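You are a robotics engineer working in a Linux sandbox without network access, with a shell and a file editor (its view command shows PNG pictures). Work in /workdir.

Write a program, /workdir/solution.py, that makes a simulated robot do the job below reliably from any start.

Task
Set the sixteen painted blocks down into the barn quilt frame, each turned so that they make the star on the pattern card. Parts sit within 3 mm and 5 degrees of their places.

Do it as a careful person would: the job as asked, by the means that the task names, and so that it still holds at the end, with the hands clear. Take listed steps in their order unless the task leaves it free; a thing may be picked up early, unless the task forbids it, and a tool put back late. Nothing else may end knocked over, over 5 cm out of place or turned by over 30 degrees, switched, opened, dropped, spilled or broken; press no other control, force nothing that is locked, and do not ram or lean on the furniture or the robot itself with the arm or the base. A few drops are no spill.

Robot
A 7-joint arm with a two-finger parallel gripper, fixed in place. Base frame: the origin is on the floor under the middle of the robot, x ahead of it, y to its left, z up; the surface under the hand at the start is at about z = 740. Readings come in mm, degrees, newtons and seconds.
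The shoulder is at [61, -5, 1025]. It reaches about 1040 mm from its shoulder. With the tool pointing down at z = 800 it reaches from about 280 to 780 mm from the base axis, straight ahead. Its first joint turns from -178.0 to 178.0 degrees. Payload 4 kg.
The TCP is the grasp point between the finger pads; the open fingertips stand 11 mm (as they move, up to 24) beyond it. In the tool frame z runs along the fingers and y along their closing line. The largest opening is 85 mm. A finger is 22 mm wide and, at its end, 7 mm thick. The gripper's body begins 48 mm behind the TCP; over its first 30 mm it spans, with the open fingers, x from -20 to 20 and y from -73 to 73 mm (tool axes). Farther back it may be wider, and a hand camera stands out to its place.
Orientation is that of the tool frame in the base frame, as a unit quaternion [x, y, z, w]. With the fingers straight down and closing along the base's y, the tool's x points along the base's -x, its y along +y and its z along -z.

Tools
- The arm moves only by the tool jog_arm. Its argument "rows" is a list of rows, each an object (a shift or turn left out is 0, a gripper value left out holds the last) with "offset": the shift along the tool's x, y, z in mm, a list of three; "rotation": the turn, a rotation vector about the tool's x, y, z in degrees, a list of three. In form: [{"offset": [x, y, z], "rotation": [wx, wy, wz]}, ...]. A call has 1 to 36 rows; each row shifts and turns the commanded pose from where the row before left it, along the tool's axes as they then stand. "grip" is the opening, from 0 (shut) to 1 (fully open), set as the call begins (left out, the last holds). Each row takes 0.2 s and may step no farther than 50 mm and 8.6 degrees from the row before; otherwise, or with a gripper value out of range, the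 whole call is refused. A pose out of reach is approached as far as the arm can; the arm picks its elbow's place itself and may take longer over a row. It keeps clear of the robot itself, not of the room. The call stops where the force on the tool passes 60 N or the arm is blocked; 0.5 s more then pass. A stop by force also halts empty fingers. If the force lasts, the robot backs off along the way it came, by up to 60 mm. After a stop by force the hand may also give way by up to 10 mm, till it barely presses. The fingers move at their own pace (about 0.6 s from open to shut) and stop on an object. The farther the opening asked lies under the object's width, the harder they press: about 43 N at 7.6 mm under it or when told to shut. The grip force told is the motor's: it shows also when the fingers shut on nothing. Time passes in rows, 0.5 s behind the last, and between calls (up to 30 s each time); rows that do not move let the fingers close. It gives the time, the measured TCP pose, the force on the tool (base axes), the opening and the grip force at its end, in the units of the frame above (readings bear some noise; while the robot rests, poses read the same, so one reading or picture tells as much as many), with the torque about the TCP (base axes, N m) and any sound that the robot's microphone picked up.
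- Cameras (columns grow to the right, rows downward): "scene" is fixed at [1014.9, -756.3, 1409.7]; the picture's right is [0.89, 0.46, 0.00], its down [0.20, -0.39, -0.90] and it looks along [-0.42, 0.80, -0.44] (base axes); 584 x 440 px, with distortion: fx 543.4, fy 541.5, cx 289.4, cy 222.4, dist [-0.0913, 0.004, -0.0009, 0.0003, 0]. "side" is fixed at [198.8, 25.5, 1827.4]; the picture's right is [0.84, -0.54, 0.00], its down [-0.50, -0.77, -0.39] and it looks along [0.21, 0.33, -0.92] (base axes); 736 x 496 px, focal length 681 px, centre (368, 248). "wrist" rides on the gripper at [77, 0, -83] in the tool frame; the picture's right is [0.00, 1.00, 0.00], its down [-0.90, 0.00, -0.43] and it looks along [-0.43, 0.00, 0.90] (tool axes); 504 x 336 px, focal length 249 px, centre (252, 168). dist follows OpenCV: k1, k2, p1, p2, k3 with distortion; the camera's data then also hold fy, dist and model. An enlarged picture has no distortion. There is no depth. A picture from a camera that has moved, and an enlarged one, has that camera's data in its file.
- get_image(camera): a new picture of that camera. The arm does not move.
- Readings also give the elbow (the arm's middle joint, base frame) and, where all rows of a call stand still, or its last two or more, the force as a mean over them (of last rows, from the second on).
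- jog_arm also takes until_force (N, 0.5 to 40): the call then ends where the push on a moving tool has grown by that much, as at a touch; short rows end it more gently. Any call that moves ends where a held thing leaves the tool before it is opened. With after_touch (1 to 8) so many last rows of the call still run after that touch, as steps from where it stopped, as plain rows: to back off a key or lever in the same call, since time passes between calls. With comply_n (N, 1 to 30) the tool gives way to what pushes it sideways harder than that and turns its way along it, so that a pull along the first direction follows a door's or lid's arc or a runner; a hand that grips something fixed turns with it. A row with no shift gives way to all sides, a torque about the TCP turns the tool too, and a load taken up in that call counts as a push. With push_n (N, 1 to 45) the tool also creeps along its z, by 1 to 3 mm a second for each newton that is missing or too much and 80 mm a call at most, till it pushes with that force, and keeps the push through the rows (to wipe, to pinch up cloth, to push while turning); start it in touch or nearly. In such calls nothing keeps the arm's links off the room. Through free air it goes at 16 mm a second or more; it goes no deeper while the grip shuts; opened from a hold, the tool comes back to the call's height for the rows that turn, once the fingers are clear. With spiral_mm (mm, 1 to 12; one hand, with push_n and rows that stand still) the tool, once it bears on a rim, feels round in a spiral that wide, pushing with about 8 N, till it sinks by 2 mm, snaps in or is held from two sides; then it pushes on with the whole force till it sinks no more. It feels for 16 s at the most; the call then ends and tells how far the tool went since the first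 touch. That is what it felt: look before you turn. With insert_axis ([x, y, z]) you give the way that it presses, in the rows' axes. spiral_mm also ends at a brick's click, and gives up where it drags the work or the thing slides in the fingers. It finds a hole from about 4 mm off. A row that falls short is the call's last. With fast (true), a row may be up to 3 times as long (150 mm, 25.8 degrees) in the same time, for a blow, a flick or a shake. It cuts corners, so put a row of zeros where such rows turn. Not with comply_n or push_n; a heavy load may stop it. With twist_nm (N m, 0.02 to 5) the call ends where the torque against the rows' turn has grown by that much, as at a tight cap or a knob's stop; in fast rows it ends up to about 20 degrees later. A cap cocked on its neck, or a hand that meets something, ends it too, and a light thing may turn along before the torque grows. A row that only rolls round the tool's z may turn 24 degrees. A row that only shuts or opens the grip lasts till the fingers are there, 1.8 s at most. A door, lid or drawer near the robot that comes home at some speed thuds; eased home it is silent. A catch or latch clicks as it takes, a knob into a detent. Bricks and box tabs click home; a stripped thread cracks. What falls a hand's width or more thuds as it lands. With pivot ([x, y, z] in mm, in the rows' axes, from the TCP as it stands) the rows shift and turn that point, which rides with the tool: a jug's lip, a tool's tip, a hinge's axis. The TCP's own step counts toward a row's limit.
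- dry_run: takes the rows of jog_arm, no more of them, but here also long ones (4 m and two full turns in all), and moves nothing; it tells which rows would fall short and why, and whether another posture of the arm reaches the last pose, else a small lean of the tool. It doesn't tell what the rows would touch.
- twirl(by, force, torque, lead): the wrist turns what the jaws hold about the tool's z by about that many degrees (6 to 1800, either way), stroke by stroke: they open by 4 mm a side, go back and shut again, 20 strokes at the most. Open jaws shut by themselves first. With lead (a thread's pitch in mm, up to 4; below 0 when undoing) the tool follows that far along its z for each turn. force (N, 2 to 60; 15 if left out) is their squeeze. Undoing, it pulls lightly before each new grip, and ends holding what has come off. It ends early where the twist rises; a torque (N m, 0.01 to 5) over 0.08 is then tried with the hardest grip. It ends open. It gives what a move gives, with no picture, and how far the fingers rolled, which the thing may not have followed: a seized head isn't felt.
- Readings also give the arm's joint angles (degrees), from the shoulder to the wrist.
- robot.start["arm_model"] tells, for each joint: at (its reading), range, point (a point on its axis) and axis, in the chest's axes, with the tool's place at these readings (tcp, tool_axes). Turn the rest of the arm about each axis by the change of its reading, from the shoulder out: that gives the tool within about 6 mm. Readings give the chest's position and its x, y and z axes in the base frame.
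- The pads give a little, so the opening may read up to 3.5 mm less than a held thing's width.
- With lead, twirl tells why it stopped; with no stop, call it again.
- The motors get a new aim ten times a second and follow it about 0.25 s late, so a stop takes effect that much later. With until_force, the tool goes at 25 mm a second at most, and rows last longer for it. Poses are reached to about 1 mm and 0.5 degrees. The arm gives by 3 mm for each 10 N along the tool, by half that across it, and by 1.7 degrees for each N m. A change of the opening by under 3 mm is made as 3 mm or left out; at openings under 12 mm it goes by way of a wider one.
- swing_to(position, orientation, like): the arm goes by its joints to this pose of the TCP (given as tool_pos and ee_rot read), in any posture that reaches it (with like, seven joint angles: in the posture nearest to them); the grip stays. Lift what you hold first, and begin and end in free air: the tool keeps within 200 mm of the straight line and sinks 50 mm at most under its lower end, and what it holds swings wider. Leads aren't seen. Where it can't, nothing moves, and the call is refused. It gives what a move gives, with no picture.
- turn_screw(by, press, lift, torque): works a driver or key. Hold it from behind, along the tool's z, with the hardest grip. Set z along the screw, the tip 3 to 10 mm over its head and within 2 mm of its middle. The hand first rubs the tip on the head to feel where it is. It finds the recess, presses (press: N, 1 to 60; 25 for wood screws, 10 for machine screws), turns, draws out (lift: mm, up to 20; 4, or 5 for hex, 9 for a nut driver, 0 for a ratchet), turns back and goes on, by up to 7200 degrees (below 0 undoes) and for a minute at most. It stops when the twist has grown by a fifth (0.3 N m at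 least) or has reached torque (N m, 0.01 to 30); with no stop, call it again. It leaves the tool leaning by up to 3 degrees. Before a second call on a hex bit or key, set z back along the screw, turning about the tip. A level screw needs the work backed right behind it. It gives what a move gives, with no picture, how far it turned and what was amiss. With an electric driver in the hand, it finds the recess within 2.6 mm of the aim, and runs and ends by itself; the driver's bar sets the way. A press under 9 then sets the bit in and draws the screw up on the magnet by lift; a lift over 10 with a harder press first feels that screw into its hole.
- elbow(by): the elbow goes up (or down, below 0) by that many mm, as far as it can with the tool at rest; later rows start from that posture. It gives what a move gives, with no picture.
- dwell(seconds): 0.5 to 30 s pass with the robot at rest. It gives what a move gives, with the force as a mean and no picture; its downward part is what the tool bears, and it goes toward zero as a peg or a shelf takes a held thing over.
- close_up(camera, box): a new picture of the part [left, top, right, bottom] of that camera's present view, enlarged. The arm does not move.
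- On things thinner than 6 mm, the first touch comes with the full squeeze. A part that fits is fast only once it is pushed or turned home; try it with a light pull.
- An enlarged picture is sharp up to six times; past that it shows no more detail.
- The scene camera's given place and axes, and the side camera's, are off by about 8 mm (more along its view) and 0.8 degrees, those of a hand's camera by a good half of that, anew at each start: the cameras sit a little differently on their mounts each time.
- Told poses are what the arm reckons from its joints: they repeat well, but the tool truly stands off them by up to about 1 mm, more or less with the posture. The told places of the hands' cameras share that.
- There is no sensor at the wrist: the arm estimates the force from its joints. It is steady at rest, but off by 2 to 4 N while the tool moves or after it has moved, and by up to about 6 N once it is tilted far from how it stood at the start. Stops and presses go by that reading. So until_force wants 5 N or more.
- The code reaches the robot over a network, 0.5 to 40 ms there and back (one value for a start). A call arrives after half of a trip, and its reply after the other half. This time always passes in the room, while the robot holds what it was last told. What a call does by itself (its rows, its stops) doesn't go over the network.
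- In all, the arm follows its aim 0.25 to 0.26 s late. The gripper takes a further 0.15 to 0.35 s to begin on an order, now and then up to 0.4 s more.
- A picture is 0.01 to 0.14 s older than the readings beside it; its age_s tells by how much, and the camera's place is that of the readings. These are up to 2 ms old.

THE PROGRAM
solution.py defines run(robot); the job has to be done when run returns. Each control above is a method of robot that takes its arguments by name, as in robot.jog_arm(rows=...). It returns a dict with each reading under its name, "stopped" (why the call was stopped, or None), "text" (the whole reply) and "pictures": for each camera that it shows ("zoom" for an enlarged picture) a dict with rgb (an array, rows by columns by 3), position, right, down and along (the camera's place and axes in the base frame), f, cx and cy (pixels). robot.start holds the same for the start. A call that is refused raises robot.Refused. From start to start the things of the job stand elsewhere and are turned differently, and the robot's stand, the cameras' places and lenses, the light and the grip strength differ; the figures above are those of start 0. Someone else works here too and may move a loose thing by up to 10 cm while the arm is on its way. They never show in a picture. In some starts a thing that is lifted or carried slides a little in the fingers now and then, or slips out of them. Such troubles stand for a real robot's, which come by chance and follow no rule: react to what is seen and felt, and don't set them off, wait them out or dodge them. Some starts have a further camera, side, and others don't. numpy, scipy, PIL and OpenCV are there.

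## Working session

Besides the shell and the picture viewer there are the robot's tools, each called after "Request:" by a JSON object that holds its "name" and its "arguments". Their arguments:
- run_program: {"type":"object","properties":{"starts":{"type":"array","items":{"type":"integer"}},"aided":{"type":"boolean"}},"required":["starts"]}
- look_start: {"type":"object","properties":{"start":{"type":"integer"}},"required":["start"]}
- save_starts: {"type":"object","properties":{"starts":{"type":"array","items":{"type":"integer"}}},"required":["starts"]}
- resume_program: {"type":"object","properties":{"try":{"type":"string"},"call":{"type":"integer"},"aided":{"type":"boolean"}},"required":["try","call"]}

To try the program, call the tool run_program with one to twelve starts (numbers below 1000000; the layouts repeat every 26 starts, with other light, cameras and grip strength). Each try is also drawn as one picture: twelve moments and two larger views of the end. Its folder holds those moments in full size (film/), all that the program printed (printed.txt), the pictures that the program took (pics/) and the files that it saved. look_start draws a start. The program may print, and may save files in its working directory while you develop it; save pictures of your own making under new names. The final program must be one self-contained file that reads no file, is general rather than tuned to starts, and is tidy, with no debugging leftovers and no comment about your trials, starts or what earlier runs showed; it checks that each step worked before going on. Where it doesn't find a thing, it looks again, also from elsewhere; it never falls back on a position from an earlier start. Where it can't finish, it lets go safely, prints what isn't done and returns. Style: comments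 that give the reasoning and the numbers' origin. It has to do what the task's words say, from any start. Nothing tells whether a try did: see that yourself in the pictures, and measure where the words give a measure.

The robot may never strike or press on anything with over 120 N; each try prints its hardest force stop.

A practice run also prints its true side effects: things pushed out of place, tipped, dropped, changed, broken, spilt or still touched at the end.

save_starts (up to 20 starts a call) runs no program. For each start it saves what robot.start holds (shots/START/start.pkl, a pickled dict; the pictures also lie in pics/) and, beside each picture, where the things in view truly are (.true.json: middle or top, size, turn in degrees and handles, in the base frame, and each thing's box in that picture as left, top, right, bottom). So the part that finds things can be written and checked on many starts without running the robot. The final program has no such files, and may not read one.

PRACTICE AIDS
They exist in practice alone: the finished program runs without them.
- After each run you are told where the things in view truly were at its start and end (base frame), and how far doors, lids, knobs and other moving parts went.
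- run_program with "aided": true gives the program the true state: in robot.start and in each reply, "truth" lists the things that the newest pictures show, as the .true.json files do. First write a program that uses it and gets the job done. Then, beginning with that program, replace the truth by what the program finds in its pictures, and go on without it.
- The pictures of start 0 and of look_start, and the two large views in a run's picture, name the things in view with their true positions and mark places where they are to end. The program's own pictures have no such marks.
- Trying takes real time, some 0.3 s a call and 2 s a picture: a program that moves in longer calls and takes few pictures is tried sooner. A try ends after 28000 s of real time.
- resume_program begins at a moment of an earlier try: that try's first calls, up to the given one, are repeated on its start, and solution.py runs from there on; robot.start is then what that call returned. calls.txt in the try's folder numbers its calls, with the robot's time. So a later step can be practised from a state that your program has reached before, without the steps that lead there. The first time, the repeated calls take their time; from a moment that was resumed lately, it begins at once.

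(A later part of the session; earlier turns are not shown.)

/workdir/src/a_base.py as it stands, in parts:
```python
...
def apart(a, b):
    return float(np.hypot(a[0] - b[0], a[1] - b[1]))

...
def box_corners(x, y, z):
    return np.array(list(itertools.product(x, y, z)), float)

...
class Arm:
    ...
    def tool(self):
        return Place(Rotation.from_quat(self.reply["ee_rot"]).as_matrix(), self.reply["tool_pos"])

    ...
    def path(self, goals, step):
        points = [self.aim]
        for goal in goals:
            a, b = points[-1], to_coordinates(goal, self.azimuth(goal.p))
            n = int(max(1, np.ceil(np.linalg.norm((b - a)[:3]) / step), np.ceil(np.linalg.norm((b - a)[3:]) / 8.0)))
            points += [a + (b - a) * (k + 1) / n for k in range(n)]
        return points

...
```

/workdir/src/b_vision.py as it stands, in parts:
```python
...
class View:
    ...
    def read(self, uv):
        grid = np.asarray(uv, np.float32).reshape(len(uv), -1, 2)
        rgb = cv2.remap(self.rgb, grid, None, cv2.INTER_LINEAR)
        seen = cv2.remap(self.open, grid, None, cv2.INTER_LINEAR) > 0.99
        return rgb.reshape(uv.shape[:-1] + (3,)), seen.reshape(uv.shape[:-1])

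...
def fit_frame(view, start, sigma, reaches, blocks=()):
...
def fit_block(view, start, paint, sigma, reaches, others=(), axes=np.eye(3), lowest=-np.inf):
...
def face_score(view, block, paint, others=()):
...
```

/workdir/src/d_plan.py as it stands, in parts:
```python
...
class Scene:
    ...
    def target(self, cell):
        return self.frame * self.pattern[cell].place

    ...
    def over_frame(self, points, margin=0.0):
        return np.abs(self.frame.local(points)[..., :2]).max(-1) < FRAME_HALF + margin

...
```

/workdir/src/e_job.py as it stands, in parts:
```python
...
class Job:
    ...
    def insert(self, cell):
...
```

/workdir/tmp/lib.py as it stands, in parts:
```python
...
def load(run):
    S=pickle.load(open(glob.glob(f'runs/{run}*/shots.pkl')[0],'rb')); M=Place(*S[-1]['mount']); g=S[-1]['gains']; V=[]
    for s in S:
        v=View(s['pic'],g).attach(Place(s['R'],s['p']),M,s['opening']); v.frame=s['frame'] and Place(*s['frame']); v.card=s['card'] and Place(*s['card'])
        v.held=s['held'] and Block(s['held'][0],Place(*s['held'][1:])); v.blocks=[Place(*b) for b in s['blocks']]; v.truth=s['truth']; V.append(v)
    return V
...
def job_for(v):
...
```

```bash
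cd /workdir && cat src/e_job.py src/z_debug.py; cat tmp/lib.py; cat tmp/sum.py
```

```text
# ---- job

SQUEEZE = 34.0
RELEASE = 50.0
LATTICE_Z = TABLE_Z + LATTICE_H

class GiveUp(Exception):
    pass

class Job:
    def __init__(self, robot):
        self.robot = robot
        self.arm = Arm(robot)
        self.scene = Scene(self.arm)
        self.mount = Place(np.array([(0, 1, 0), (-0.9026, 0, -0.4305), (-0.4305, 0, 0.9026)]).T, (77, 0, -83))
        self.gains = np.ones(3)
        self.held = None
        self.doubts = []

    # -- first look round

    def snap(self):
        picture = self.robot.get_image(camera="wrist")["pictures"]["wrist"]
        return picture, self.arm.tool, self.arm.opening

    def develop(self, shot):
        picture, tool, opening = shot
        return View(picture, self.gains).attach(tool, self.mount, opening)

    def look(self):
        return self.develop(self.snap())

    def aloft(self, p, radii, z, roll=0.0, lean=0.0):
        arm = self.arm
        spot = arm.shoulder + heading(arm.azimuth(p)) * np.clip(apart(p, arm.shoulder), *radii)
        return tool_at(at_height(spot, z), arm.azimuth(p) + roll, lean)

    def hub(self, z, roll=0.0, lean=0.0):
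        return self.aloft(self.scene.frame.p, (480, 620), z, roll, lean)

    def panorama(self):
        shots = []
        for roll in (-75, 0, 75):
            self.arm.swing(self.hub(1130, roll, 48))
            shots.append(self.snap())
        return shots

    def find_frame(self):
        arm, scene = self.arm, self.scene
        start = arm.tool
        views = [View(picture) for picture in self.robot.start["pictures"].values()]
        arm.move(self.aloft(start.p, (330, 600), 1050, arm.roll(start)), opening=85)
        for roll in (0, -70, 70, -140, 140, None):
            score, scene.frame = spot_frame(views, arm.shoulder, 900)
            if score > 0.4:
                arm.move(self.hub(1050))
                arm.swing(self.hub(1050))
                views = self.calibrate()
                if views:
                    return views
            if roll is not None:
                arm.swing(self.aloft(start.p, (380, 420), 1130, roll, 25))
                views = [self.look()]
        raise GiveUp("the frame was not found")

    def calibrate(self):
        arm, scene = self.arm, self.scene
        shots = self.panorama()
        score, frame = spot_frame(map(self.develop, shots), scene.frame.p, 300)
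        if score < 0.4:
            return None
        for roll in (135, 45, -45, -135):
            arm.swing(self.aloft(frame.p, (330, 620), 950, roll))
            shots.append(self.snap())
        fits = [(view, fit_frame(view, frame, (15, 15, 6, 1, 1, 3), (12, 6, 3, 2))) for view in map(self.develop, shots)]
        sightings = [(view, fit.matches) for view, fit in fits if fit.share > 0.4]
        if len(sightings) < 5:
            return None
        mount, frame, scatter = fit_mount(sightings, self.mount, frame)
        if scatter > 0.7:
            return None
        self.mount, scene.frame = mount, frame
        rgb, seen = self.develop(shots[-1]).colours(frame(LATTICE[0] + 6 * LATTICE[2]))
        white = np.median(rgb[seen], 0)
        self.gains = self.gains * (1, 1, 0.91) * white[1] / white
        return [self.develop(shot) for shot in shots]

    def find_card(self, views):
        scene = self.scene
        for roll, lean in ((0, 54), (-40, 54), (40, 54), (-100, 48), (100, 48), (0, 60), (None, None)):
            reading = next(filter(None, map(read_card, views)), None)
            if reading:
                break
            if roll is None:
                raise GiveUp("the pattern card could not be read")
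            view, triangles = max(((view, printed_triangles(view)) for view in views), key=lambda v: len(v[1]))
            if len(triangles) >= 6:
                middle = (np.median([corners.mean(0) for _, corners in triangles], 0) - view.centre) / view.focal
                roll = roll / 4 + wrap(bearing(view.camera.R @ (*middle, 1)) - self.arm.azimuth(scene.frame.p))
            self.arm.swing(self.hub(1130, np.clip(roll, -100, 100), lean))
            views = [self.look()]
        scene.card, printed = reading
        scene.frame = Place.level(scene.frame.p, scene.card.yaw + wrap(scene.frame.yaw - scene.card.yaw, 90))
        for cell in CELLS:
            paint, place = min(printed, key=lambda block: apart(block[1].p, cell_centre(cell)))
            scene.pattern[cell] = Block(paint, place.shifted(SEAT_H * UP))
        scene.widen_table([])

    # -- keeping track

    def is_seated(self, block, cell):
        offset = self.scene.target(cell).inverse() * block.place
        return (block.paint == self.scene.pattern[cell].paint and np.hypot(*offset.p[:2]) < 2.5 and abs(offset.yaw) < 4
                and offset(BLOCK_CORNERS)[:, 2].max() < BLOCK_HALF[2] + 4.5)

    def identify(self, view, rough):
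        scene, (paint, start) = self.scene, rough
        others = [place for place in scene.blocks() if 40 < apart(place.p, start.p) < 200]
        fit = fit_block(view, start, paint, (6, 6, 0.1, 0.1, 0.1, 8), (5, 3, 1.5), others)
        propped = scene.over_frame(start.p, 35) or any(apart(place.p, start.p) < 62 for place in others)
        if np.linalg.norm(start.p - view.camera.p) < 330 and (propped or fit.share < 0.6):
            free = fit_block(view, fit.place, paint, (10, 10, 10, 15, 15, 10), (8, 4, 2, 1.5), others)
            if max(free.share, fit.share) < 0.6:
                tilted = [fit_block(view, start.nudged(np.r_[0, 0, 8, 30 * heading(way)]), paint,
                                    (15, 15, 15, 20, 20, 15), (12, 8, 4, 2, 1.5), others) for way in range(0, 360, 60)]
                free = max(tilted + [free], key=lambda fit: fit.share)
            if free.share > fit.share + 0.04 and free.place(BLOCK_CORNERS)[:, 2].min() > TABLE_Z - 6:
                fit = free
        if fit.share > 0.45 and face_score(view, fit.place, paint, others) > 0.7:
            return Block(paint, fit.place)
        return None

    def note_blocks(self, view, centre, radius):
        scene = self.scene
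        grid = level_grid(centre, radius, TABLE_Z + 2 * BLOCK_HALF[2], SPOT_STEP)
        grid[scene.over_frame(grid), 2] = scene.frame.p[2] + SEAT_H + BLOCK_HALF[2]
        found = []
        for rough in spot_blocks(view, grid):
            known = [block.place for block in found] + [scene.target(cell) for cell in scene.seated]
            if view.hides(*scene.card_box(), rough.place.p) or any(apart(place.p, rough.place.p) < 8 for place in known):
                continue
            block = self.identify(view, rough)
            if block and all(np.linalg.norm(place.p - block.place.p) > 18 for place in known):
                found.append(block)
        scene.loose = [old for old in scene.loose if all(np.linalg.norm(old.place.p - new.place.p) > 20 for new in found)]
        for block in found:
            cells = [cell for cell in scene.open_cells() if self.is_seated(block, cell)]
            scene.seated.update(cells)
            if not cells:
                scene.loose.append(block)
        return found

    def track_frame(self, view, hidden=()):
        scene = self.scene
        fit = fit_frame(view, scene.frame, (3, 3, 1, 0.2, 0.2, 1), (6, 3, 2), scene.blocks() + list(hidden))
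        if fit.share < 0.42:
            return None
        scene.frame = Place.level(at_height(fit.place.p, scene.frame.p[2]), fit.place.yaw)
        return fit.place

    def inspect(self, point):
        scene, seen_from = self.scene, []
        for tool in scene.lookouts(point, 85):
            if all(abs(wrap(tool.yaw - yaw)) > 80 for yaw in seen_from) and self.travel(tool, 85):
                seen_from.append(tool.yaw)
                before = len(scene.blocks())
                self.note_blocks(self.look(), point, 170)
                if len(scene.blocks()) > before or len(seen_from) == 3:
                    break

    def check_frame(self):
        scene, confirmed = self.scene, set()
        for roll in (50, -50):
            if not self.travel(self.aloft(scene.frame.p, (330, 620), 950, roll), 85):
                continue
            view = self.look()
            if not self.track_frame(view):
                self.follow_frame(view)
            for cell in scene.seated - confirmed:
                block = self.identify(view, Block(scene.pattern[cell].paint, scene.target(cell)))
                if block and self.is_seated(block, cell):
                    confirmed.add(cell)
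        self.doubts += [scene.target(cell).p for cell in scene.seated - confirmed]
        scene.seated = confirmed

    def follow_frame(self, view):
        scene = self.scene
        score, rough = spot_frame([view], scene.frame.p, 300)
        fit = fit_frame(view, rough, (6, 6, 0.5, 0.1, 0.1, 3), (8, 4, 2)) if score > 0.3 else None
        if fit and fit.share > 0.3:
            scene.frame = Place.level(fit.place.p, scene.frame.yaw + wrap(fit.place.yaw - scene.frame.yaw, 90))

    def survey(self, views):
        scene = self.scene
        for view in views:
            self.note_blocks(view, scene.frame.p, 620)
        scene.widen_table(block.place.p for block in scene.loose)

    # -- handling

    def holding(self):
        return 2 * BLOCK_HALF[0] - 4 < self.arm.opening < 64

    def travel(self, goal, opening=None):
        arm, held = self.arm, self.held and self.held.place
        for _ in range(2):
            goals = self.scene.route(goal, max(arm.opening, opening or 0), held)
            if goals and arm.move(*goals, opening=opening):
                return True
            if not goals or arm.reply["stopped"]:
                break
        return False

    def pick(self, block, grasp):
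        arm, scene = self.arm, self.scene
        if not self.travel(backed_off(block.place * grasp.grip), grasp.opening):
            return False
        scene.loose.remove(block)
        found = self.note_blocks(self.look(), block.place.p, 140)
        same = [new for new in found if new.paint == block.paint and max(new.place.gap(block.place)) < 12]
        if not same:
            self.doubts.append(block.place.p)
        if not same or same[0] not in scene.loose:
            return False
        block, tool = same[0], same[0].place * grasp.grip
        grasp = scene.assess(block, grasp.grip, grasp.direct)
        if not grasp:
            return False
        scene.loose.remove(block)
        self.held = Block(block.paint, grasp.grip.inverse())
        if not (arm.move(backed_off(tool, 35), opening=grasp.opening) and arm.move(tool, until_force=14)):
            return False
        arm.grip(SQUEEZE)
        self.held = Block(block.paint, arm.tool.inverse() * block.place)
        return self.holding() and arm.move(lifted(tool, block.place), step=20) and self.holding()

    def see_held(self, view):
        paint, place = self.held
        fits = [fit_block(view, view.tool * place.shifted((0, 0, slid)), paint, (4, 1, 5, 1, 6, 1), (12, 6, 3, 2), axes=view.tool.R)
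                for slid in (0, 6)]
        fit = max(fits, key=lambda fit: fit.share)
        if fit.share < 0.4:
            return None
        self.held = Block(paint, view.tool.inverse() * fit.place)
        return fit.place

    def insert(self, cell):
        arm, scene = self.arm, self.scene
        for _ in range(3):
            target = scene.target(cell)
            if not (self.travel(lifted(target * self.held.place.inverse(), target)) and self.holding()):
                return False
            view = self.look()
            block = self.see_held(view)
            if not block:
                return False
            frame, grip = self.track_frame(view, [block]), self.held.place.inverse()
            if not frame:
                if self.travel(self.aloft(scene.frame.p, (330, 620), 950)) and self.holding():
                    self.follow_frame(self.look())
                continue
            if scene.placing_cost(scene.target(cell), grip) == np.inf:
                return False
            seat = Place.level((frame * scene.pattern[cell].place).p, scene.target(cell).yaw) * grip
            brink = seat.shifted((POCKET_DEPTH + 4) * UP)
            if arm.move(brink, step=10, rest=2, until_force=14):
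                arm.trim(brink)
                arm.move(seat, step=2, until_force=16)
            if not self.holding():
                return False
            if arm.tool.p[2] - seat.p[2] < 4.5:
                self.let_go(RELEASE)
                view = self.look()
                self.track_frame(view, [scene.target(cell)])
                self.note_blocks(view, target.p, 60)
                if cell not in scene.seated:
                    self.doubts.append(target.p)
                return True
            arm.move(lifted(seat, target), step=10)
        self.doubts.append(scene.target(cell).p)
        return False

    def park(self):
        arm, scene = self.arm, self.scene
        grip = self.held.place.inverse()
        place = scene.parking_place(Block(self.held.paint, arm.tool * self.held.place), grip)
        if not (place and self.travel(lifted(place * grip, place)) and self.holding()):
            return False
        if arm.move((place * grip).shifted(18 * UP), step=15):
            arm.move((place * grip).shifted(-2 * UP), step=4, until_force=10)
        if not self.holding():
            return False
        self.let_go(arm.opening + 14)
        if not self.note_blocks(self.look(), place.p, 70):
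            self.doubts.append(place.p)
        return True

    def let_go(self, opening):
        arm = self.arm
        arm.grip(opening)
        self.held = None
        clear = arm.tool.shifted(16 * UP)
        arm.move(clear, backed_off(clear, 55), step=15)

    def recover(self):
        arm = self.arm
        block = arm.tool * self.held.place
        if self.holding() and arm.reply["grip_force"] > 10:
            arm.move(arm.tool.shifted((TABLE_Z - block(BLOCK_CORNERS)[:, 2].min()) * UP), step=4, until_force=10)
        self.let_go(max(arm.opening + 4, RELEASE))
        self.doubts.append(block.p)

    def handle_next(self):
        scene = self.scene

        def urgency(block):
            failed = sum(apart(tool.p, block.place.p) < 30 for tool in scene.setbacks)
            return failed // 2, not scene.over_frame(block.place.p, 25), abs(apart(block.place.p, self.arm.shoulder) - 450)

        wanted = {scene.pattern[cell].paint for cell in scene.open_cells()}
        for block in sorted(scene.loose, key=urgency):
            grasp = scene.best_grasp(block) if block.paint in wanted or scene.over_frame(block.place.p) else None
            if grasp:
                break
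        else:
            return False
        if self.pick(block, grasp):
            cost, cell = scene.best_cell(self.held, self.held.place.inverse())
            if not (grasp.direct and cost < np.inf and self.insert(cell)) and self.holding():
                self.park()
        else:
            scene.setbacks.append(block.place * grasp.grip)
        if self.held:
            self.recover()
        return True

    def work(self):
        arm, scene = self.arm, self.scene
        views = self.find_frame()
        self.find_card(views[:3])
        self.survey(views)
        searches = 0
        for _ in range(120):
            if arm.twisted() and self.travel(self.hub(980)):
                arm.swing(self.hub(980))
            if self.doubts:
                point = self.doubts.pop()
                if not any(apart(scene.target(cell).p, point) < 1 for cell in scene.seated):
                    self.inspect(point)
            elif not self.handle_next():
                self.check_frame()
                if not scene.open_cells():
                    return
                if not self.doubts:
                    searches += 1
                    if searches > 3:
                        break
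                    if self.travel(self.hub(1050), 85):
                        self.survey([self.develop(shot) for shot in self.panorama()])
                        arm.swing(self.hub(1050))
        raise GiveUp("blocks could not be found or set")

def run(robot):
    job = Job(robot)
    try:
        job.work()
    except GiveUp as reason:
        print("Not done:", reason)

# ======== development wrapper (not part of the final program)
import time, pickle, functools
np.set_printoptions(precision=1, suppress=True, linewidth=200)
_LOG = open('dev.txt', 'w'); _SHOTS = []; _J = []
def log(*a):
    print(*a, file=_LOG); _LOG.flush()
def _fmt(x):
    if isinstance(x, Place): return 'P(%s y%.1f t%.1f)' % (x.p, x.yaw, min(x.tilt, 180 - x.tilt))
    if isinstance(x, Block): return '%s:%s' % (x.paint, _fmt(x.place))
    if isinstance(x, Grasp): return 'G(c%.1f %s o%d d%d)' % (x.cost, _fmt(x.grip), x.opening, x.direct)
    if isinstance(x, Fit): return 'F(%s s%.2f)' % (_fmt(x.place), x.share)
    if isinstance(x, (list, tuple)): return '[' + ', '.join(map(_fmt, x)) + ']'
    if isinstance(x, View): return 'view'
    if isinstance(x, float): return '%.1f' % x
    return str(x)[:60]
def _trace(cls, name, extra=None, before=False):
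    f = getattr(cls, name, None)
    if f is None: return
    @functools.wraps(f)
    def g(self, *a, **k):
        t = time.process_time()
        if before: log('>', name, _fmt(a)[:200])
        r = f(self, *a, **k)
        log(' ', name, '' if before else _fmt(a[-1:] if name == 'move' else [x for x in a if not isinstance(x, View)]), '->', _fmt(r), extra(self, a, r) if extra else '', 'cpu%.1f' % (time.process_time() - t) if time.process_time() - t > .5 else '')
        return r
    setattr(cls, name, g)
def _arm(self, a, r):
    y = self.reply
    return 't%.0f err%s F%s w%.1f j%s %s %s' % (y['t'], (self.tool.p - a[-1].p) if isinstance(a[-1], Place) else '', np.array(y['ft_force']), y['gripper_width'], np.round(y['joint angles']).astype(int), y['stopped'] or '', y.get('sound') or y.get('sounds') or '')
_trace(Arm, 'move', _arm); _trace(Arm, 'grip', _arm); _trace(Arm, 'swing', _arm)
for _n in ('pick', 'insert', 'park', 'survey', 'recover', 'inspect', 'follow_frame', 'check_frame', 'calibrate'): _trace(Job, _n, before=True)
for _n in ('note_blocks', 'track_frame'): _trace(Job, _n)
_trace(Job, 'see_held', lambda s, a, r: _fmt(s.held))
_trace(Job, 'find_card', lambda s, a, r: _fmt([s.scene.card, s.scene.frame, s.mount]) + str(s.gains))
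_snap = Job.snap
def _snap2(self):
    s = _snap(self); log('  shot', len(_SHOTS))
    _SHOTS.append(dict(pic={k: v for k, v in s[0].items()}, R=s[1].R, p=s[1].p, opening=s[2], truth=self.arm.reply.get('truth'), t=self.arm.reply['t'],
        mount=(self.mount.R, self.mount.p), gains=self.gains, frame=self.scene.frame and (self.scene.frame.R, self.scene.frame.p), card=self.scene.card and (self.scene.card.R, self.scene.card.p),
        held=self.held and (self.held.paint, self.held.place.R, self.held.place.p), blocks=[(b.R, b.p) for b in self.scene.blocks()]))
    return s
Job.snap = _snap2
_init = Job.__init__
def _init2(self, robot):
    _init(self, robot); _J.append(self)
Job.__init__ = _init2
_run = run
def run(robot):
    try:
        _run(robot)
    finally:
        pickle.dump(_SHOTS, open('shots.pkl', 'wb'))
        print('seated', len(_J[0].scene.seated), 'loose', len(_J[0].scene.loose), 't', _J[0].arm.reply['t'], 'shots', len(_SHOTS))

_fm = fit_mount
def fit_mount(*a):
    r = _fm(*a); log('  fit_mount', len(a[0]), _fmt(r[:2]), round(r[2], 2)); return r
_sf = spot_frame
def spot_frame(*a):
    r = _sf(*a); log('  spot_frame', round(r[0], 2), _fmt(r[1])); return r
_rt = Scene.route
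def _rt2(self, *a):
    t = time.process_time(); r = _rt(self, *a)
    if r is None or len(r) > 1: log('  route', _fmt(r), 'cpu%.1f' % (time.process_time() - t))
    return r
Scene.route = _rt2
import pickle,json,time,sys,glob
for _f in ('a_base','b_vision','c_card','d_plan','e_job'): exec(open(f'src/{_f}.py').read())
np.set_printoptions(precision=2,suppress=True,linewidth=200)
from rect import truth
def draw(view,k=2,mask=True): 
    im=np.clip(view.rgb,0,255).astype(np.uint8).copy()
    if mask: im[view.open<.5]=im[view.open<.5]//2+(40,0,40)
    return cv2.resize(im,None,fx=k,fy=k,interpolation=cv2.INTER_CUBIC)
def dots(im,uv,col,k=2):
    for u in uv: cv2.circle(im,tuple(np.round(((u+.5)*k-.5)*8).astype(int)),8,col,-1,cv2.LINE_AA,3)
def poly(im,uv,col,k=2): cv2.polylines(im,[np.round(((uv+.5)*k-.5)*8).astype(np.int32)],True,col,1,cv2.LINE_AA,3)
def load(run):
    S=pickle.load(open(glob.glob(f'runs/{run}*/shots.pkl')[0],'rb')); M=Place(*S[-1]['mount']); g=S[-1]['gains']; V=[]
    for s in S:
        v=View(s['pic'],g).attach(Place(s['R'],s['p']),M,s['opening']); v.frame=s['frame'] and Place(*s['frame']); v.card=s['card'] and Place(*s['card'])
        v.held=s['held'] and Block(s['held'][0],Place(*s['held'][1:])); v.blocks=[Place(*b) for b in s['blocks']]; v.truth=s['truth']; V.append(v)
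    return V
def sheet(ims,n=2,name='tmp/a.png'):
    ims=list(ims)+[np.zeros_like(ims[0])]*(-len(ims)%n)
    cv2.imwrite(name,np.vstack([np.hstack(ims[k:k+n]) for k in range(0,len(ims),n)])[...,::-1])
PAT=dict(zip(CELLS,[('green',180),('red',270),('red',0),('green',90),('red',90),('blue',270),('blue',180),('red',180),('red',0),('blue',0),('blue',90),('red',270),('green',270),('red',180),('red',90),('green',0)]))
class FakeRobot:
    start=pickle.load(open('shots/0/start.pkl','rb'))
def job_for(v):
    j=Job(FakeRobot()); sc=j.scene; sc.frame=v.frame; sc.card=v.card
    for c,(p,y) in PAT.items(): sc.pattern[c]=Block(p,Place.level(cell_centre(c)+SEAT_H*UP,y))
    for b in v.blocks:
        cs=[c for c in CELLS if max(sc.target(c).gap(b))<.01]
        if cs: sc.seated.add(cs[0])
        else: sc.loose.append(Block('red',b))
    return j
import sys,glob,re,numpy as np
for run in sys.argv[1:]:
  for d in sorted(glob.glob(f'runs/{run}_*')):
    L=open(d+'/dev.txt').read().split('\n'); c=lambda p: sum(bool(re.search(p,l)) for l in L)
    F=[np.linalg.norm([float(x) for x in re.search(r'F\[(.*?)\]',l).group(1).split()]) for l in L if re.search(r' F\[',l)]
    fm=[l.split()[-1] for l in L if 'fit_mount' in l]
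    print(d[5:],'pick',c('> pick'),'pickF',c('pick +-> False'),'ins',c('> insert'),'insF',c('insert +-> False'),'looks',c('see_held'),'park',c('> park'),'rec',c('> recover'),'insp',c('> inspect'),'surv',c('> survey'),'chk',c('> check_frame'),'follow',c('> follow'),'left',c('left the tool'),'mvF',c('move.*-> False'),'via',c(r'route \['),'noroute',c('route None'),'swing',c('swing')-8,'Fmax %.0f'%max(F),'cal',fm,open(d+'/printed.txt').read().strip()[-120:])
```

View /workdir/start0/pics/000_scene.png

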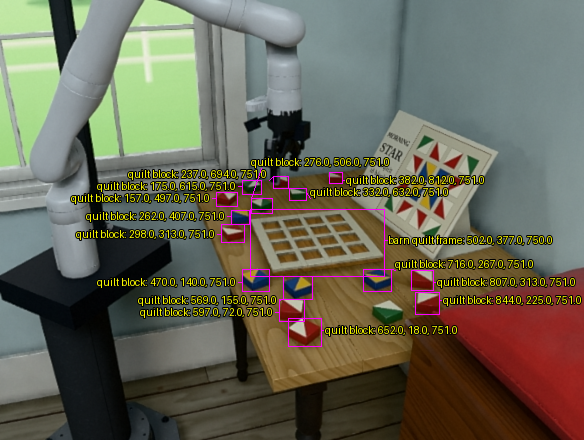

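```bash
cd /workdir && ls tmp runs | head -100; cat tmp/t10.py; cat tmp/t11.py; cat tmp/rect.py | head -40; nproc; free -g
```

```text
runs:
004_start0
005_start0
006_start13
006_start16
006_start5
006_start8
007_start13
008_start13
009_start0
009_start14
009_start5
009_start8

tmp:
a.png
coarse.py
lib.py
m_scene_0.png
m_scene_18.png
m_scene_9.png
m_side_0.png
m_side_18.png
m_side_9.png
m_wrist_0.png
m_wrist_18.png
m_wrist_9.png
rect.png
rect.py
sum.py
t1.py
t10.py
t11.py
t12.py
t2.py
t3.py
t4.py
t5.py
t6.py
t7.py
t8.py
t9.py
import sys; sys.path.insert(0,'tmp')
exec(open('tmp/lib.py').read())
ims=[]
for run,ks in (('009_start5',(-1,-2,-3)),('009_start8',(-1,-2,-3,-4)),('009_start14',(-1,-2,-3,-4,-5,-6))):
    V=load(run)
    for k in ks:
        v=V[k]
        if v.tool.p[2]<940 or v.tool.p[2]>960: continue
        j=job_for(v); sc=j.scene; im=draw(v,3); o=[]
        for c in sorted(sc.seated):
            t=sc.target(c); p=sc.pattern[c].paint; others=[b for b in sc.blocks() if 40<apart(b.p,t.p)<200]
            f=fit_block(v,t,p,(6,6,.1,.1,.1,8),(5,3,1.5),others); b=j.identify(v,Block(p,t))
            ok=b and j.is_seated(b,c)
            o.append('%.2f/%.2f%s'%(f.share,face_score(v,f.place,p,others),'' if ok else '!' if b else '?'))
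            if f.matches: dots(im,f.matches[1],(0,255,255) if ok else (255,0,255),3)
        print(run,k,' '.join(o)); ims.append(im[100:900,350:1150]); break
sheet(ims,3)
import sys; sys.path.insert(0,'tmp')
exec(open('tmp/lib.py').read())
for run,p,yaw in (('009_start8',(509,813,751),95),('009_start14',(957,192,751),-36)):
    V=load(run); j=job_for(V[-1]); sc=j.scene; sc.loose=[]; sc.widen_table([b.p for b in V[7].blocks]); b=Block('red',Place.level(p,yaw)); sc.loose=[b]
    print(run,'card local',sc.card.local(p),[x.p for x in V[7].blocks if apart(x.p,p)<20])
    az=j.arm.azimuth(b.place.p); side=int(90*round((az-yaw)/90))
    for sd in (side,side+90*int(np.sign(wrap(az-yaw-side)))):
      for skew in (0,20,-20):
        o=[]
        for lean in (42,48,54,60):
            g=grip_on(sd+skew,lean,18); t=b.place*g; h=spheres_at(t,hand_spheres(70))
            o.append('%d:%d/%d c%.0f'%(lean,j.arm.stretch(t),j.arm.stretch(lifted(t,b.place)),clearance(h,sc.boxes(b))))
        print(round(wrap(yaw+sd+skew-az)),skew,o)
import pickle, json, numpy as np, cv2
def proj(p,X):
    d=X-p['position']; x=d@p['right']; y=d@p['down']; z=d@p['along']
    x=x/z;y=y/z
    if 'dist' in p:
        k1,k2,p1,p2,k3=p['dist']; r2=x*x+y*y; k=1+k1*r2+k2*r2**2+k3*r2**3
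        x,y=x*k+2*p1*x*y+p2*(r2+2*x*x),y*k+p1*(r2+2*y*y)+2*p2*x*y
    return np.stack([p['cx']+p['f']*x,p['cy']+p.get('fy',p['f'])*y],-1)
def truth(i):
    s=pickle.load(open(f'shots/{i}/start.pkl','rb'));allt={}
    for c in s['pictures']:
        for t in json.load(open(f'shots/{i}/pics/000_{c}.true.json'))['things']:
            allt[(t['name'],tuple(t['centre']))]=t
    return s,[t for t in allt.values() if 'frame' in t['name']][0],[t for t in allt.values() if 'block' in t['name']]
if __name__=='__main__':
  T=[]
  for i in [0,5,12,13,8,14,2,9,19]:
    s,fr,bl=truth(i)
    c=np.array(fr['centre'][:2]); az=np.degrees(np.arctan2(c[1],c[0]))
    a=fr['yaw']+90*np.round((az-fr['yaw'])/90); a=np.radians(a)
    fw=np.array([np.cos(a),np.sin(a)]); rt=np.array([fw[1],-fw[0]])
    u,v=np.meshgrid(np.arange(-700,700,2.4),np.arange(500,-700,-2.4))
    X=np.concatenate([c+u[...,None]*rt+v[...,None]*fw,np.full(u.shape+(1,),740.)],-1)
    p=s['pictures']['side']; m=proj(p,X).astype(np.float32)
    im=cv2.remap(p['rgb'],m[...,0],m[...,1],cv2.INTER_LINEAR)
    def px(q): q=np.array(q)-c; return (int((q@rt+700)/2.4),int((500-q@fw)/2.4))
    cv2.circle(im,px([60,0]),5,(255,0,255),-1);cv2.circle(im,px([60,0]),int(730/2.4),(255,0,255),1)
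    for b in bl: cv2.circle(im,px(b['centre'][:2]),2,(0,255,255),-1)
    cv2.putText(im,str(i),(5,20),0,.7,(255,255,0),2)
    T.append(im)
  cv2.imwrite('tmp/rect.png',np.vstack([np.hstack(T[j:j+3]) for j in (0,3,6)])[...,::-1])
2
               total        used        free      shared  buff/cache   available
Mem:               3           0           3           0           0           3
Swap:              0           0           0
```

```bash
cd /workdir && cat > tmp/t13.py <<'EOF'
import sys; sys.path.insert(0,'tmp')
exec(open('tmp/lib.py').read())
TOP=box_corners((-22,22),(-22,22),(11,))
for run in ('008_start13','009_start0','009_start5','009_start8','009_start14'):
    V=load(run); near=[]; far=[]
    for k,v in enumerate(V):
        if k<8 or v.held: continue
        j=job_for(v); sc=j.scene
        cells=list(sc.seated)
        if k+1<len(V): cells=list(job_for(V[k+1]).scene.seated)
        if not cells: continue
        if not sc.over_frame(v.tool.p,30) or v.tool.p[2]>1000: continue
        ff=fit_frame(v,sc.frame,(3,3,1,.2,.2,1),(6,3,2),[sc.target(c) for c in cells])
        for c in cells:
            t=ff.place*sc.pattern[c].place; p=sc.pattern[c].paint
            if v.tool.p[2]<900 and apart(t.p,v.tool.p)>40: continue
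            others=[sc.target(d) for d in cells if d!=c and apart(sc.target(d).p,t.p)<130]
            f=fit_block(v,t,p,(4,4,.1,.1,.1,5),(4,2,1.5),others,lowest=t.p[2]-2)
            d=np.linalg.norm(f.place(TOP)-t(TOP),axis=1).max()
            fs=face_score(v,t,p,others)
            (near if v.tool.p[2]<900 else far).append((d,f.share,fs,ff.share,k))
        if len(far)>100: break
    for name,a in (('near',near),('far',far)):
        a=np.array(a)
        if len(a): print(run,name,len(a),'d',np.percentile(a[:,0],[50,90,100]),'share',np.percentile(a[:,1],[0,10,50]),'face',np.percentile(a[:,2],[0,10,50]),'frame',np.percentile(a[:,3],[0,50]))
EOF
python tmp/t13.py
```

```text
008_start13 near 17 d [0.55 0.87 1.11] share [0.62 0.65 0.74] face [1. 1. 1.] frame [0.66 0.82]
008_start13 far 16 d [0.72 1.24 1.38] share [0.5  0.56 0.72] face [0. 1. 1.] frame [0.66 0.66]
009_start0 near 17 d [0.39 0.6  0.7 ] share [0.61 0.64 0.68] face [1. 1. 1.] frame [0.6 0.8]
009_start0 far 87 d [0.63 0.93 1.87] share [0.   0.59 0.76] face [0. 0. 1.] frame [0.65 0.66]
009_start5 near 18 d [0.48 0.61 0.65] share [0.55 0.62 0.68] face [1. 1. 1.] frame [0.53 0.79]
009_start5 far 108 d [0.6  0.94 1.08] share [0.   0.   0.73] face [0. 0. 1.] frame [0.67 0.71]
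009_start8 near 17 d [0.53 0.84 1.04] share [0.57 0.63 0.72] face [1. 1. 1.] frame [0.53 0.72]
009_start8 far 114 d [0.61 1.1  1.69] share [0.   0.55 0.72] face [0. 0. 1.] frame [0.64 0.67]
009_start14 near 12 d [0.75 1.02 1.19] share [0.51 0.54 0.62] face [1. 1. 1.] frame [0.69 0.84]
009_start14 far 102 d [0.67 1.28 2.61] share [0.  0.  0.6] face [0. 0. 1.] frame [0.73 0.79]
```

```bash
cd /workdir && grep -n -B14 "insert  -> False" runs/009_start14/dev.txt | cut -c1-230 | head -60; grep -n "pick  -> False" runs/009_start14/dev.txt | head -20 | tr '\n' ' '
```

```text
289-  track_frame [[P([567.  144.3 765.5] y42.9 t0.0)]] -> P([571.3 271.6 761.2] y43.0 t0.0)  
290-  note_blocks [[566.9 144.4 765.5], 60] -> [green:P([565.1 143.8 761.3] y42.0 t4.6)]  cpu1.6
291-  insert  -> True  cpu1.7
292-> pick [blue:P([ 700.5 -102.8  751. ] y157.7 t0.0), G(c6.6 P([-0.  -3.3 23.2] y-90.0 t12.0) o62 d1)]
293-  move [P([707.3 -86.2 842.6] y67.7 t12.0)] -> True t314 err[-0.2 -0.2  0.1] F[-0.2 -0.5  0.3] w61.9 j[-10  63 -23  43  32  83  60]   
294-  shot 42
295-  note_blocks [[ 700.5 -102.8  751. ], 140] -> [blue:P([ 700.6 -102.2  751. ] y157.9 t0.0)]  cpu1.6
296-  move [P([704.6 -92.4 808.4] y67.9 t12.0)] -> True t317 err[-0.5  0.2  0.5] F[-1.6 -0.5 -0.7] w61.9 j[-10  65 -23  46  32  78  58]   
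297-  move [P([701.8 -99.1 774.2] y67.9 t12.0)] -> True t319 err[-0.  -0.4  0.1] F[-2.6 -1.7 -0.8] w61.9 j[-11  67 -22  49  33  74  58]   
298-  grip [34.0] -> None t320 err F[-2.5 -1.9 -0.6] w46.0 j[-11  67 -22  49  33  74  58]   
299-  move [P([701.8 -99.1 824.2] y67.9 t12.0)] -> True t321 err[ 0.4  0.2 -0.2] F[ 0.1 -1.2 -2.3] w46.0 j[-11  63 -22  47  32  79  59]   
300-  pick  -> True  cpu1.7
301-> insert [[2, 1]]
302-  move [P([530.8 270.9 824.3] y-47.1 t12.1)] -> False t323 err[ 105.7 -229.6    0.2] F[-0.1 -1.  -0.2] w34.0 j[ -3  54 -19  66  19  69   6] stopped in row 6: the held thing left the tool; the commanded pose is now the measured
303:  insert  -> False  
--
428-  track_frame [[P([610.7 185.7 801. ] y-46.9 t0.6)]] -> P([571.4 271.6 761.3] y42.9 t0.1)  
429-  move [P([614.6 187.2 799.5] y43.3 t12.2)] -> True t462 err[ 0.5 -0.1  0.7] F[-0.1 -1.3 -0.2] w46.0 j[ 15  60 -14  56  16  77  14]   
430-  move [P([614.6 187.2 799.5] y43.3 t12.2)] -> True t464 err[ 0.4  0.1 -0. ] F[-0.1 -1.6  0.2] w46.0 j[ 15  61 -14  55  16  77  14]   
431-  move [P([614.6 187.2 799.5] y43.3 t12.2)] -> True t465 err[ 0.3  0.  -0. ] F[ 0.  -1.6  0.2] w46.0 j[ 15  61 -14  55  16  77  14]   
432-  move [P([614.6 187.2 788.5] y43.3 t12.2)] -> False t466 err[-0.6  0.1  5.2] F[-3.2 -3.2  7.3] w46.0 j[ 15  61 -14  56  17  76  14]   
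433-  move [P([614.6 187.2 824. ] y43.3 t12.2)] -> True t468 err[ 1.2  0.2 -4.7] F[ 0.9 -1.2 -1.2] w46.0 j[ 15  59 -14  54  16  79  15]   
434-  move [P([614.6 187.2 824.3] y43.3 t12.2)] -> True t468 err[ 0.2 -0.1 -3.6] F[ 0.7 -1.8 -1.3] w46.0 j[ 15  59 -14  54  16  80  15]   
435-  shot 62
436-  see_held [] -> P([611.2 185.2 797.6] y-47.0 t0.1) red:P([ 1.1 -1.  23.5] y90.3 t12.2) 
437-  track_frame [[P([611.2 185.2 797.6] y-47.0 t0.1)]] -> P([571.5 271.5 761.1] y42.9 t0.0)  
438-  move [P([614.5 187.1 799.2] y43.2 t12.2)] -> True t470 err[-0.4  0.2 -1.7] F[ 0.9 -0.5 -1.5] w46.0 j[ 15  61 -14  56  16  77  14]   
439-  move [P([614.5 187.1 799.2] y43.2 t12.2)] -> True t472 err[-0.3  0.2 -0.6] F[ 0.8 -0.4 -1.3] w46.0 j[ 15  61 -14  56  16  77  14]   
440-  move [P([614.5 187.1 788.2] y43.2 t12.2)] -> False t473 err[-0.5  0.2  5.7] F[-5.4 -1.9 10.2] w46.0 j[ 16  61 -14  56  16  76  14]   
441-  move [P([614.5 187.1 823.7] y43.2 t12.2)] -> False t474 err[ 0.3 -0.3 -5.6] F[ 0.5 -1.  -1.2] w46.0 j[ 15  59 -14  55  16  79  15]   
442:  insert  -> False  
--
482-  shot 69
483-  see_held [] -> P([610.9 185.5 800.3] y-46.8 t0.3) red:P([-0.8 -0.7 22.5] y90.0 t0.8) 
484-  track_frame [[P([610.9 185.5 800.3] y-46.8 t0.3)]] -> P([571.5 271.7 761.1] y42.9 t0.1)  
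485-  move [P([612.1 185.2 798.4] y42.8 t0.8)] -> True t524 err[-0.4 -0.1  0.3] F[-0.4 -1.8  1.4] w46.0 j[  9  53 -18  74  16  56  14]   
486-  move [P([612.1 185.2 798.4] y42.8 t0.8)] -> True t525 err[-0.3 -0.1  0.3] F[-0.3 -1.4  1.3] w46.0 j[  9  53 -18  74  16  56  13]   
487-  move [P([612.1 185.2 787.4] y42.8 t0.8)] -> False t527 err[0.2 0.3 6.2] F[-5.6 -2.8  9.2] w46.0 j[  9  53 -18  74  16  56  13]   
488-  move [P([612.1 185.2 822.9] y42.8 t0.8)] -> False t528 err[-0.2 -0.8 -5.5] F[-1.  -0.9 -1.3] w46.0 j[  9  52 -18  72  16  59  15]   
489-  move [P([612.1 185.2 823.5] y42.8 t0.8)] -> True t528 err[-0.3  0.6 -0.5] F[-0.8 -1.7 -1.5] w46.0 j[  9  51 -18  72  16  60  14]   
490-  shot 70
491-  see_held [] -> P([610.3 185.7 800.4] y-47.2 t0.6) red:P([-0.9 -0.7 22.6] y89.9 t0.9) 
492-  track_frame [[P([610.3 185.7 800.4] y-47.2 t0.6)]] -> P([571.3 271.2 761.1] y42.9 t0.1)  
493-  move [P([612.1 184.8 798.7] y42.8 t0.9)] -> True t530 err[ 0.1  0.1 -0.2] F[-0.4 -1.1 -0.3] w46.0 j[  9  53 -18  74  16  56  14]   
494-  move [P([612.1 184.8 787.7] y42.8 t0.9)] -> False t532 err[0.2 0.7 5.6] F[-4.9 -3.1  8.4] w46.0 j[  9  53 -17  74  16  56  14]   
495-  move [P([612.1 184.8 823.2] y42.8 t0.9)] -> False t533 err[-0.3 -0.9 -5.1] F[ 0.4 -1.7 -0.7] w46.0 j[  9  51 -18  72  15  60  14]   
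496:  insert  -> False  
187:  pick  -> False  cpu2.3 404:  pick  -> False  cpu4.2 576:  pick  -> False  cpu4.0 599:  pick  -> False  cpu3.8 604:  pick  -> False  cpu6.7 627:  pick  -> False  cpu3.4 650:  pick  -> False  cpu4.9 673:  pick  -> False  cpu4.2 696:  pick  -> False  cpu4.4 719:  pick  -> False  cpu4.1 724:  pick  -> False  cpu3.2 758:  pick  -> False  cpu5.1 781:  pick  -> False  cpu3.5 804:  pick  -> False  cpu5.0 838:  pick  -> False  cpu4.8 843:  pick  -> False  cpu6.1 901:  pick  -> False  cpu6.1 995:  pick  -> False  cpu4.8 
```

```bash
cd /workdir && sed -n '410,575p' runs/009_start14/dev.txt | grep -v "shot" | sed -E 's/ j\[[^]]*\]//' | cut -c1-200 | sed -n '1,22p;33,62p;88,150p'
```

```text
  move [P([508.4 598.9 774.2] y-109.7 t12.0)] -> True t444 err[-0.1  0.2 -0.1] F[-0.7 -1.1  0.7] w61.9   
  grip [34.0] -> None t446 err F[-0.6 -0.9  0.5] w46.0   
  move [P([508.4 598.9 824.2] y-109.7 t12.0)] -> True t447 err[-0.2 -0.9 -1.6] F[-0.7  0.3 -1.6] w46.0   
  pick  -> True  cpu1.0
> insert [[2, 3]]
  move [P([613.  187.3 824. ] y42.6 t11.8)] -> True t452 err[-0.5  0.7 -0.9] F[ 0.7 -1.8  0. ] w46.0   
  see_held [] -> P([609.1 186.3 799.9] y-47.9 t0.6) red:P([ 1.1 -0.9 23.5] y90.3 t12.2) 
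  track_frame [[P([609.1 186.3 799.9] y-47.9 t0.6)]] -> P([571.9 271.8 761.2] y42.7 t0.0)  
  move [P([614.5 187.1 799.3] y43.0 t12.2)] -> True t454 err[-0.3 -0.6 -0.6] F[-0.5 -0.9  0. ] w46.0   
  move [P([614.5 187.1 799.3] y43.0 t12.2)] -> True t455 err[-0.7  0.3 -0.5] F[-0.9 -1.4 -0.1] w46.0   
  move [P([614.5 187.1 799.3] y43.0 t12.2)] -> True t456 err[-0.7  0.2 -0.5] F[-0.8 -1.4 -0.1] w46.0   
  move [P([614.5 187.1 799.3] y43.0 t12.2)] -> True t457 err[-0.2 -0.1 -0.4] F[-0.9 -1.5  0.3] w46.0   
  move [P([614.5 187.1 788.3] y43.0 t12.2)] -> False t459 err[-0.   0.3  6. ] F[-5.4 -3.1 10.6] w46.0   
  move [P([614.5 187.1 823.8] y43.0 t12.2)] -> False t460 err[-0.  -0.6 -6.5] F[-0.8 -2.3 -1.1] w46.0   
  move [P([614.5 187.1 824.2] y43.0 t12.2)] -> True t461 err[0.1 0.3 0.1] F[ 0.7 -2.1 -0.9] w46.0   
  see_held [] -> P([610.7 185.7 801. ] y-46.9 t0.6) red:P([ 1.  -1.  23.7] y90.3 t12.2) 
  track_frame [[P([610.7 185.7 801. ] y-46.9 t0.6)]] -> P([571.4 271.6 761.3] y42.9 t0.1)  
  move [P([614.6 187.2 799.5] y43.3 t12.2)] -> True t462 err[ 0.5 -0.1  0.7] F[-0.1 -1.3 -0.2] w46.0   
  move [P([614.6 187.2 799.5] y43.3 t12.2)] -> True t464 err[ 0.4  0.1 -0. ] F[-0.1 -1.6  0.2] w46.0   
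  move [P([614.6 187.2 799.5] y43.3 t12.2)] -> True t465 err[ 0.3  0.  -0. ] F[ 0.  -1.6  0.2] w46.0   
  move [P([614.6 187.2 788.5] y43.3 t12.2)] -> False t466 err[-0.6  0.1  5.2] F[-3.2 -3.2  7.3] w46.0   
  move [P([614.6 187.2 824. ] y43.3 t12.2)] -> True t468 err[ 1.2  0.2 -4.7] F[ 0.9 -1.2 -1.2] w46.0   
  move [P([675.5  91.  792.2] y8.5 t12.2)] -> True t477 err[ 0.6  0.3 -0.6] F[ 0.3 -0.6  1.3] w46.0   
  move [P([675.5  91.  772.2] y8.5 t12.2)] -> True t478 err[0.2 0.2 1.4] F[-1.1  0.1  4.5] w46.0   
  grip [60.0] -> None t480 err F[-0.2  0.   1.6] w60.1   
  move [P([687.3  92.6 841.7] y8.5 t12.2)] -> True t482 err[ 0.2  0.3 -1.6] F[ 0.4 -1.1 -0.9] w60.1   
  note_blocks [[671.5  91.5 751. ], 70] -> [red:P([673.   90.8 751. ] y-81.4 t0.0)]  cpu0.8
  park  -> True  cpu0.8
> inspect [[610.9 185.2 765.5]]
  move [P([610.9 185.2 920. ] y18.6 t0.0)] -> True t484 err[-0.8 -0.4 -0.5] F[-0.2 -1.  -0.9] w84.8   
  note_blocks [[610.9 185.2 765.5], 170] -> [red:P([673.   89.9 750.8] y-82.3 t5.8)]  cpu4.1
  move [P([610.9 185.2 920. ] y118.6 t0.0)] -> True t491 err[-0.2 -0.1 -0.3] F[-0.7 -2.6 -0.4] w84.8   
  note_blocks [[610.9 185.2 765.5], 170] -> [red:P([673.7  90.4 750.7] y-81.6 t3.3)]  cpu3.2
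  move [P([610.9 185.2 920. ] y-81.4 t0.0)] -> True t500 err[-0.2 -0.3 -0.8] F[-1.  -1.2 -0.7] w84.8   
  note_blocks [[610.9 185.2 765.5], 170] -> []  cpu4.8
  inspect  -> None  cpu12.2
> pick [red:P([673.7  90.4 750.7] y-81.6 t3.3), G(c0.0 P([ 0.   0.  22.1] y90.0 t0.0) o62 d1)]
  move [P([670.   94.1 842.7] y8.5 t3.3)] -> True t508 err[ 0.3  0.8 -0.5] F[ 0.9 -1.1 -0.7] w61.9   
  note_blocks [[673.7  90.4 750.7], 140] -> [red:P([673.2  90.7 751. ] y-81.7 t0.0)]  cpu1.1
  move [P([673.3  90.7 808.1] y8.3 t0.0)] -> True t510 err[ 0.3 -0.6 -0.1] F[-0.8 -1.2  0.3] w61.9   
  move [P([673.2  90.7 773.1] y8.3 t0.0)] -> True t512 err[-0.   0.5  0. ] F[-0.8 -1.2  1. ] w61.9   
  grip [34.0] -> None t513 err F[-0.8 -1.3  1.5] w46.0   
  move [P([673.2  90.7 823.1] y8.3 t0.0)] -> True t514 err[-0.  -0.   0.1] F[ 0.7 -1.8  0.9] w46.0   
  pick  -> True  cpu1.1
> insert [[2, 3]]
  move [P([610.6 185.6 823.1] y43.0 t0.1)] -> True t515 err[ 0.8 -0.4  0.5] F[-0.6 -1.8  1.9] w46.0   
  see_held [] -> P([610.5 185.2 801.2] y-47.3 t0.8) red:P([-0.7 -0.7 22.4] y90.1 t0.6) 
  track_frame [[P([610.5 185.2 801.2] y-47.3 t0.8)]] -> P([571.7 271.4 761.3] y42.9 t0.2)  
  move [P([612.2 184.9 798.4] y43.0 t0.6)] -> True t517 err[-0.4  0.1 -0.2] F[-0.9 -2.2  1.7] w46.0   
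  move [P([612.2 184.9 798.4] y43.0 t0.6)] -> True t518 err[-0.3  0.2 -0. ] F[-0.8 -2.1  1.6] w46.0   
  move [P([612.2 184.9 787.4] y43.0 t0.6)] -> False t520 err[0.2 0.5 6.1] F[-5.4 -3.2  9.6] w46.0   
  move [P([612.2 184.9 822.9] y43.0 t0.6)] -> False t521 err[-0.1 -0.4 -5.6] F[ 0.4 -2.6 -0.5] w46.0   
  move [P([610.6 184.9 920. ] y118.6 t0.0)] -> True t549 err[-0.2 -0.6 -0.2] F[-0.9 -1.4 -0.4] w84.8   
  note_blocks [[610.6 184.9 765.5], 170] -> [red:P([673.2  90.5 750.8] y-81.4 t3.3)]  cpu2.9
  move [P([610.6 184.9 920. ] y-81.4 t0.0)] -> True t558 err[ 0.3  0.  -0.3] F[-1.1 -0.4 -1.4] w84.8   
  note_blocks [[610.6 184.9 765.5], 170] -> []  cpu4.2
  inspect  -> None  cpu11.4
> pick [red:P([673.2  90.5 750.8] y-81.4 t3.3), G(c0.0 P([ 0.   0.  22.1] y90.0 t0.0) o62 d1)]
  move [P([669.2  94.1 842.7] y8.7 t3.3)] -> True t565 err[-0.2 -0.1 -0.1] F[-0.7 -2.1 -0.6] w61.9   
  note_blocks [[673.2  90.5 750.8], 140] -> [red:P([672.4  90.5 751. ] y-81.7 t0.0)]  cpu1.2
  move [P([672.4  90.5 808.1] y8.3 t0.0)] -> True t567 err[-0.4  0.4 -0.3] F[-0.1 -1.1  1. ] w61.9   
  move [P([672.4  90.5 773.1] y8.3 t0.0)] -> True t569 err[ 0.   0.7 -0.1] F[-1.8 -0.3  2. ] w61.9   
  grip [34.0] -> None t570 err F[-1.2 -1.3  2.1] w46.0   
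  move [P([672.4  90.5 823.1] y8.3 t0.0)] -> True t571 err[ 0.1 -0.   0.6] F[ 0.5 -1.1  1.6] w46.0   
  pick  -> True  cpu1.2
> insert [[2, 3]]
  move [P([610.6 185.3 822.9] y43.0 t0.4)] -> True t573 err[ 1.  -0.4  0.1] F[-0.4 -1.5  0.9] w46.0   
  see_held [] -> P([611.  185.4 801. ] y-47.2 t0.6) red:P([-0.1 -0.7 22. ] y90.1 t0.9) 
  track_frame [[P([611.  185.4 801. ] y-47.2 t0.6)]] -> P([571.4 271.4 761.2] y42.8 t0.1)  
  move [P([611.5 184.5 798.2] y42.9 t0.9)] -> True t575 err[ 0.1  0.1 -0.6] F[ 0.3 -1.9  0.8] w46.0   
  move [P([611.5 184.5 787.2] y42.9 t0.9)] -> True t577 err[-0.5  0.4 -0.1] F[ 0.9 -2.1  0.6] w46.0   
  grip [50.0] -> None t578 err F[ 0.7 -1.9  1.3] w50.0   
  move [P([611.9 184.3 858.1] y42.8 t1.2)] -> True t580 err[ 0.4 -0.7  0.2] F[ 0.9 -2.   0.7] w50.0   
  track_frame [[P([610.6 185.  765.5] y-47.2 t0.0)]] -> P([571.5 271.2 761. ] y42.8 t0.2)  
  note_blocks [[610.6 184.9 765.5], 60] -> [red:P([610.5 183.9 764.7] y-46.3 t4.2)]  cpu1.2
  insert  -> True  cpu1.3
> pick [blue:P([862.2  43.7 751. ] y-1.3 t0.0), G(c5.4 P([-5.   0.  22.8] y0.0 t18.0) o62 d1)]
  move [P([835.6  44.3 840.4] y-1.3 t18.0)] -> True t584 err[-0.3  1.8 -0.9] F[ 0.  -3.6 -0.2] w61.9   
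  note_blocks [[862.2  43.7 751. ], 140] -> [blue:P([860.4  44.3 751. ] y-1.8 t0.0)]  cpu0.8
  move [P([844.6  44.7 807.1] y-1.8 t18.0)] -> True t585 err[0.9 1.8 3. ] F[ 0.6 -1.4  1.8] w61.9   
  move [P([855.4  44.4 773.8] y-1.8 t18.0)] -> True t588 err[ 0.2 -0.9 -1. ] F[-0.8 -1.8  0.7] w61.9   
  grip [34.0] -> None t589 err F[-0.7 -1.7  0.7] w46.0   
  move [P([855.4  44.4 823.8] y-1.8 t18.0)] -> True t590 err[-0.  -0.9 -0.3] F[-0.3 -0.5  0.1] w46.0   
  pick  -> True  cpu0.8
> insert [[2, 1]]
  move [P([526.2 268.8 822.7] y43.0 t18.1)] -> True t593 err[ 0.3 -0.5  0.6] F[-0.5 -0.8  0.6] w46.0   
  see_held [] -> P([530.2 271.5 801.3] y42.8 t0.7) blue:P([-2.1  0.3 22.4] y0.3 t17.6) 
  track_frame [[P([530.2 271.5 801.3] y42.8 t0.7)]] -> P([571.4 271.4 761. ] y43.0 t0.1)  
  move [P([525.2 269.9 798. ] y43.4 t17.6)] -> True t595 err[0.  0.  0.1] F[-0.2 -1.9  0.2] w46.0   
  move [P([525.2 269.9 787. ] y43.4 t17.6)] -> True t596 err[ 0.4  0.2 -0.1] F[-0.5 -3.2  1.6] w46.0   
  grip [50.0] -> None t598 err F[-0.1 -1.9  1.2] w49.1   
  move [P([513.5 259.2 855.1] y43.4 t17.4)] -> True t599 err[0.1 0.5 0.3] F[-0.5 -1.2  0.9] w50.0   
  track_frame [[P([529.  272.9 765.5] y43.0 t0.0)]] -> P([571.3 271.8 761.2] y43.0 t0.1)  
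  note_blocks [[529.1 272.8 765.5], 60] -> [blue:P([529.3 275.2 769.1] y42.8 t7.7)]  cpu1.2
  insert  -> True  cpu1.3
> inspect [[529.1 272.8 765.5]]
  move [P([529.1 272.8 920. ] y30.2 t0.0)] -> True t602 err[-0.2  0.7 -0.6] F[-0.8 -1.6  0.6] w84.8   
  note_blocks [[529.1 272.8 765.5], 170] -> [blue:P([530.  273.9 770.3] y43.2 t3.2)]  cpu4.9
  move [P([529.1 272.8 920. ] y130.2 t0.0)] -> True t610 err[ 0.5  0.4 -0.2] F[ 0.1 -0.8 -0.2] w84.8   
  note_blocks [[529.1 272.8 765.5], 170] -> [blue:P([529.  275.5 769.5] y44.3 t5.7)]  cpu6.3
  move [P([529.1 272.8 920. ] y-69.8 t0.0)] -> True t622 err[-0.2  0.9 -0.5] F[ 0.7  0.7 -0.3] w84.8   
  note_blocks [[529.1 272.8 765.5], 170] -> [blue:P([529.2 272.4 769.3] y43.9 t3.7)]  cpu7.5
  inspect  -> None  cpu18.8
> pick [blue:P([529.2 272.4 769.3] y43.9 t3.7), G(c3.1 P([ 0.   0.  22.1] y-90.0 t0.0) o56 d1)]
  move [P([534.2 269.  861.2] y-46.1 t3.7)] -> True t631 err[ 0.1 -0.5 -0.5] F[-0.7 -0.8  1.4] w56.1   
  note_blocks [[529.2 272.4 769.3], 140] -> [blue:P([528.4 274.5 764.3] y43.9 t4.7)]  cpu4.0
```

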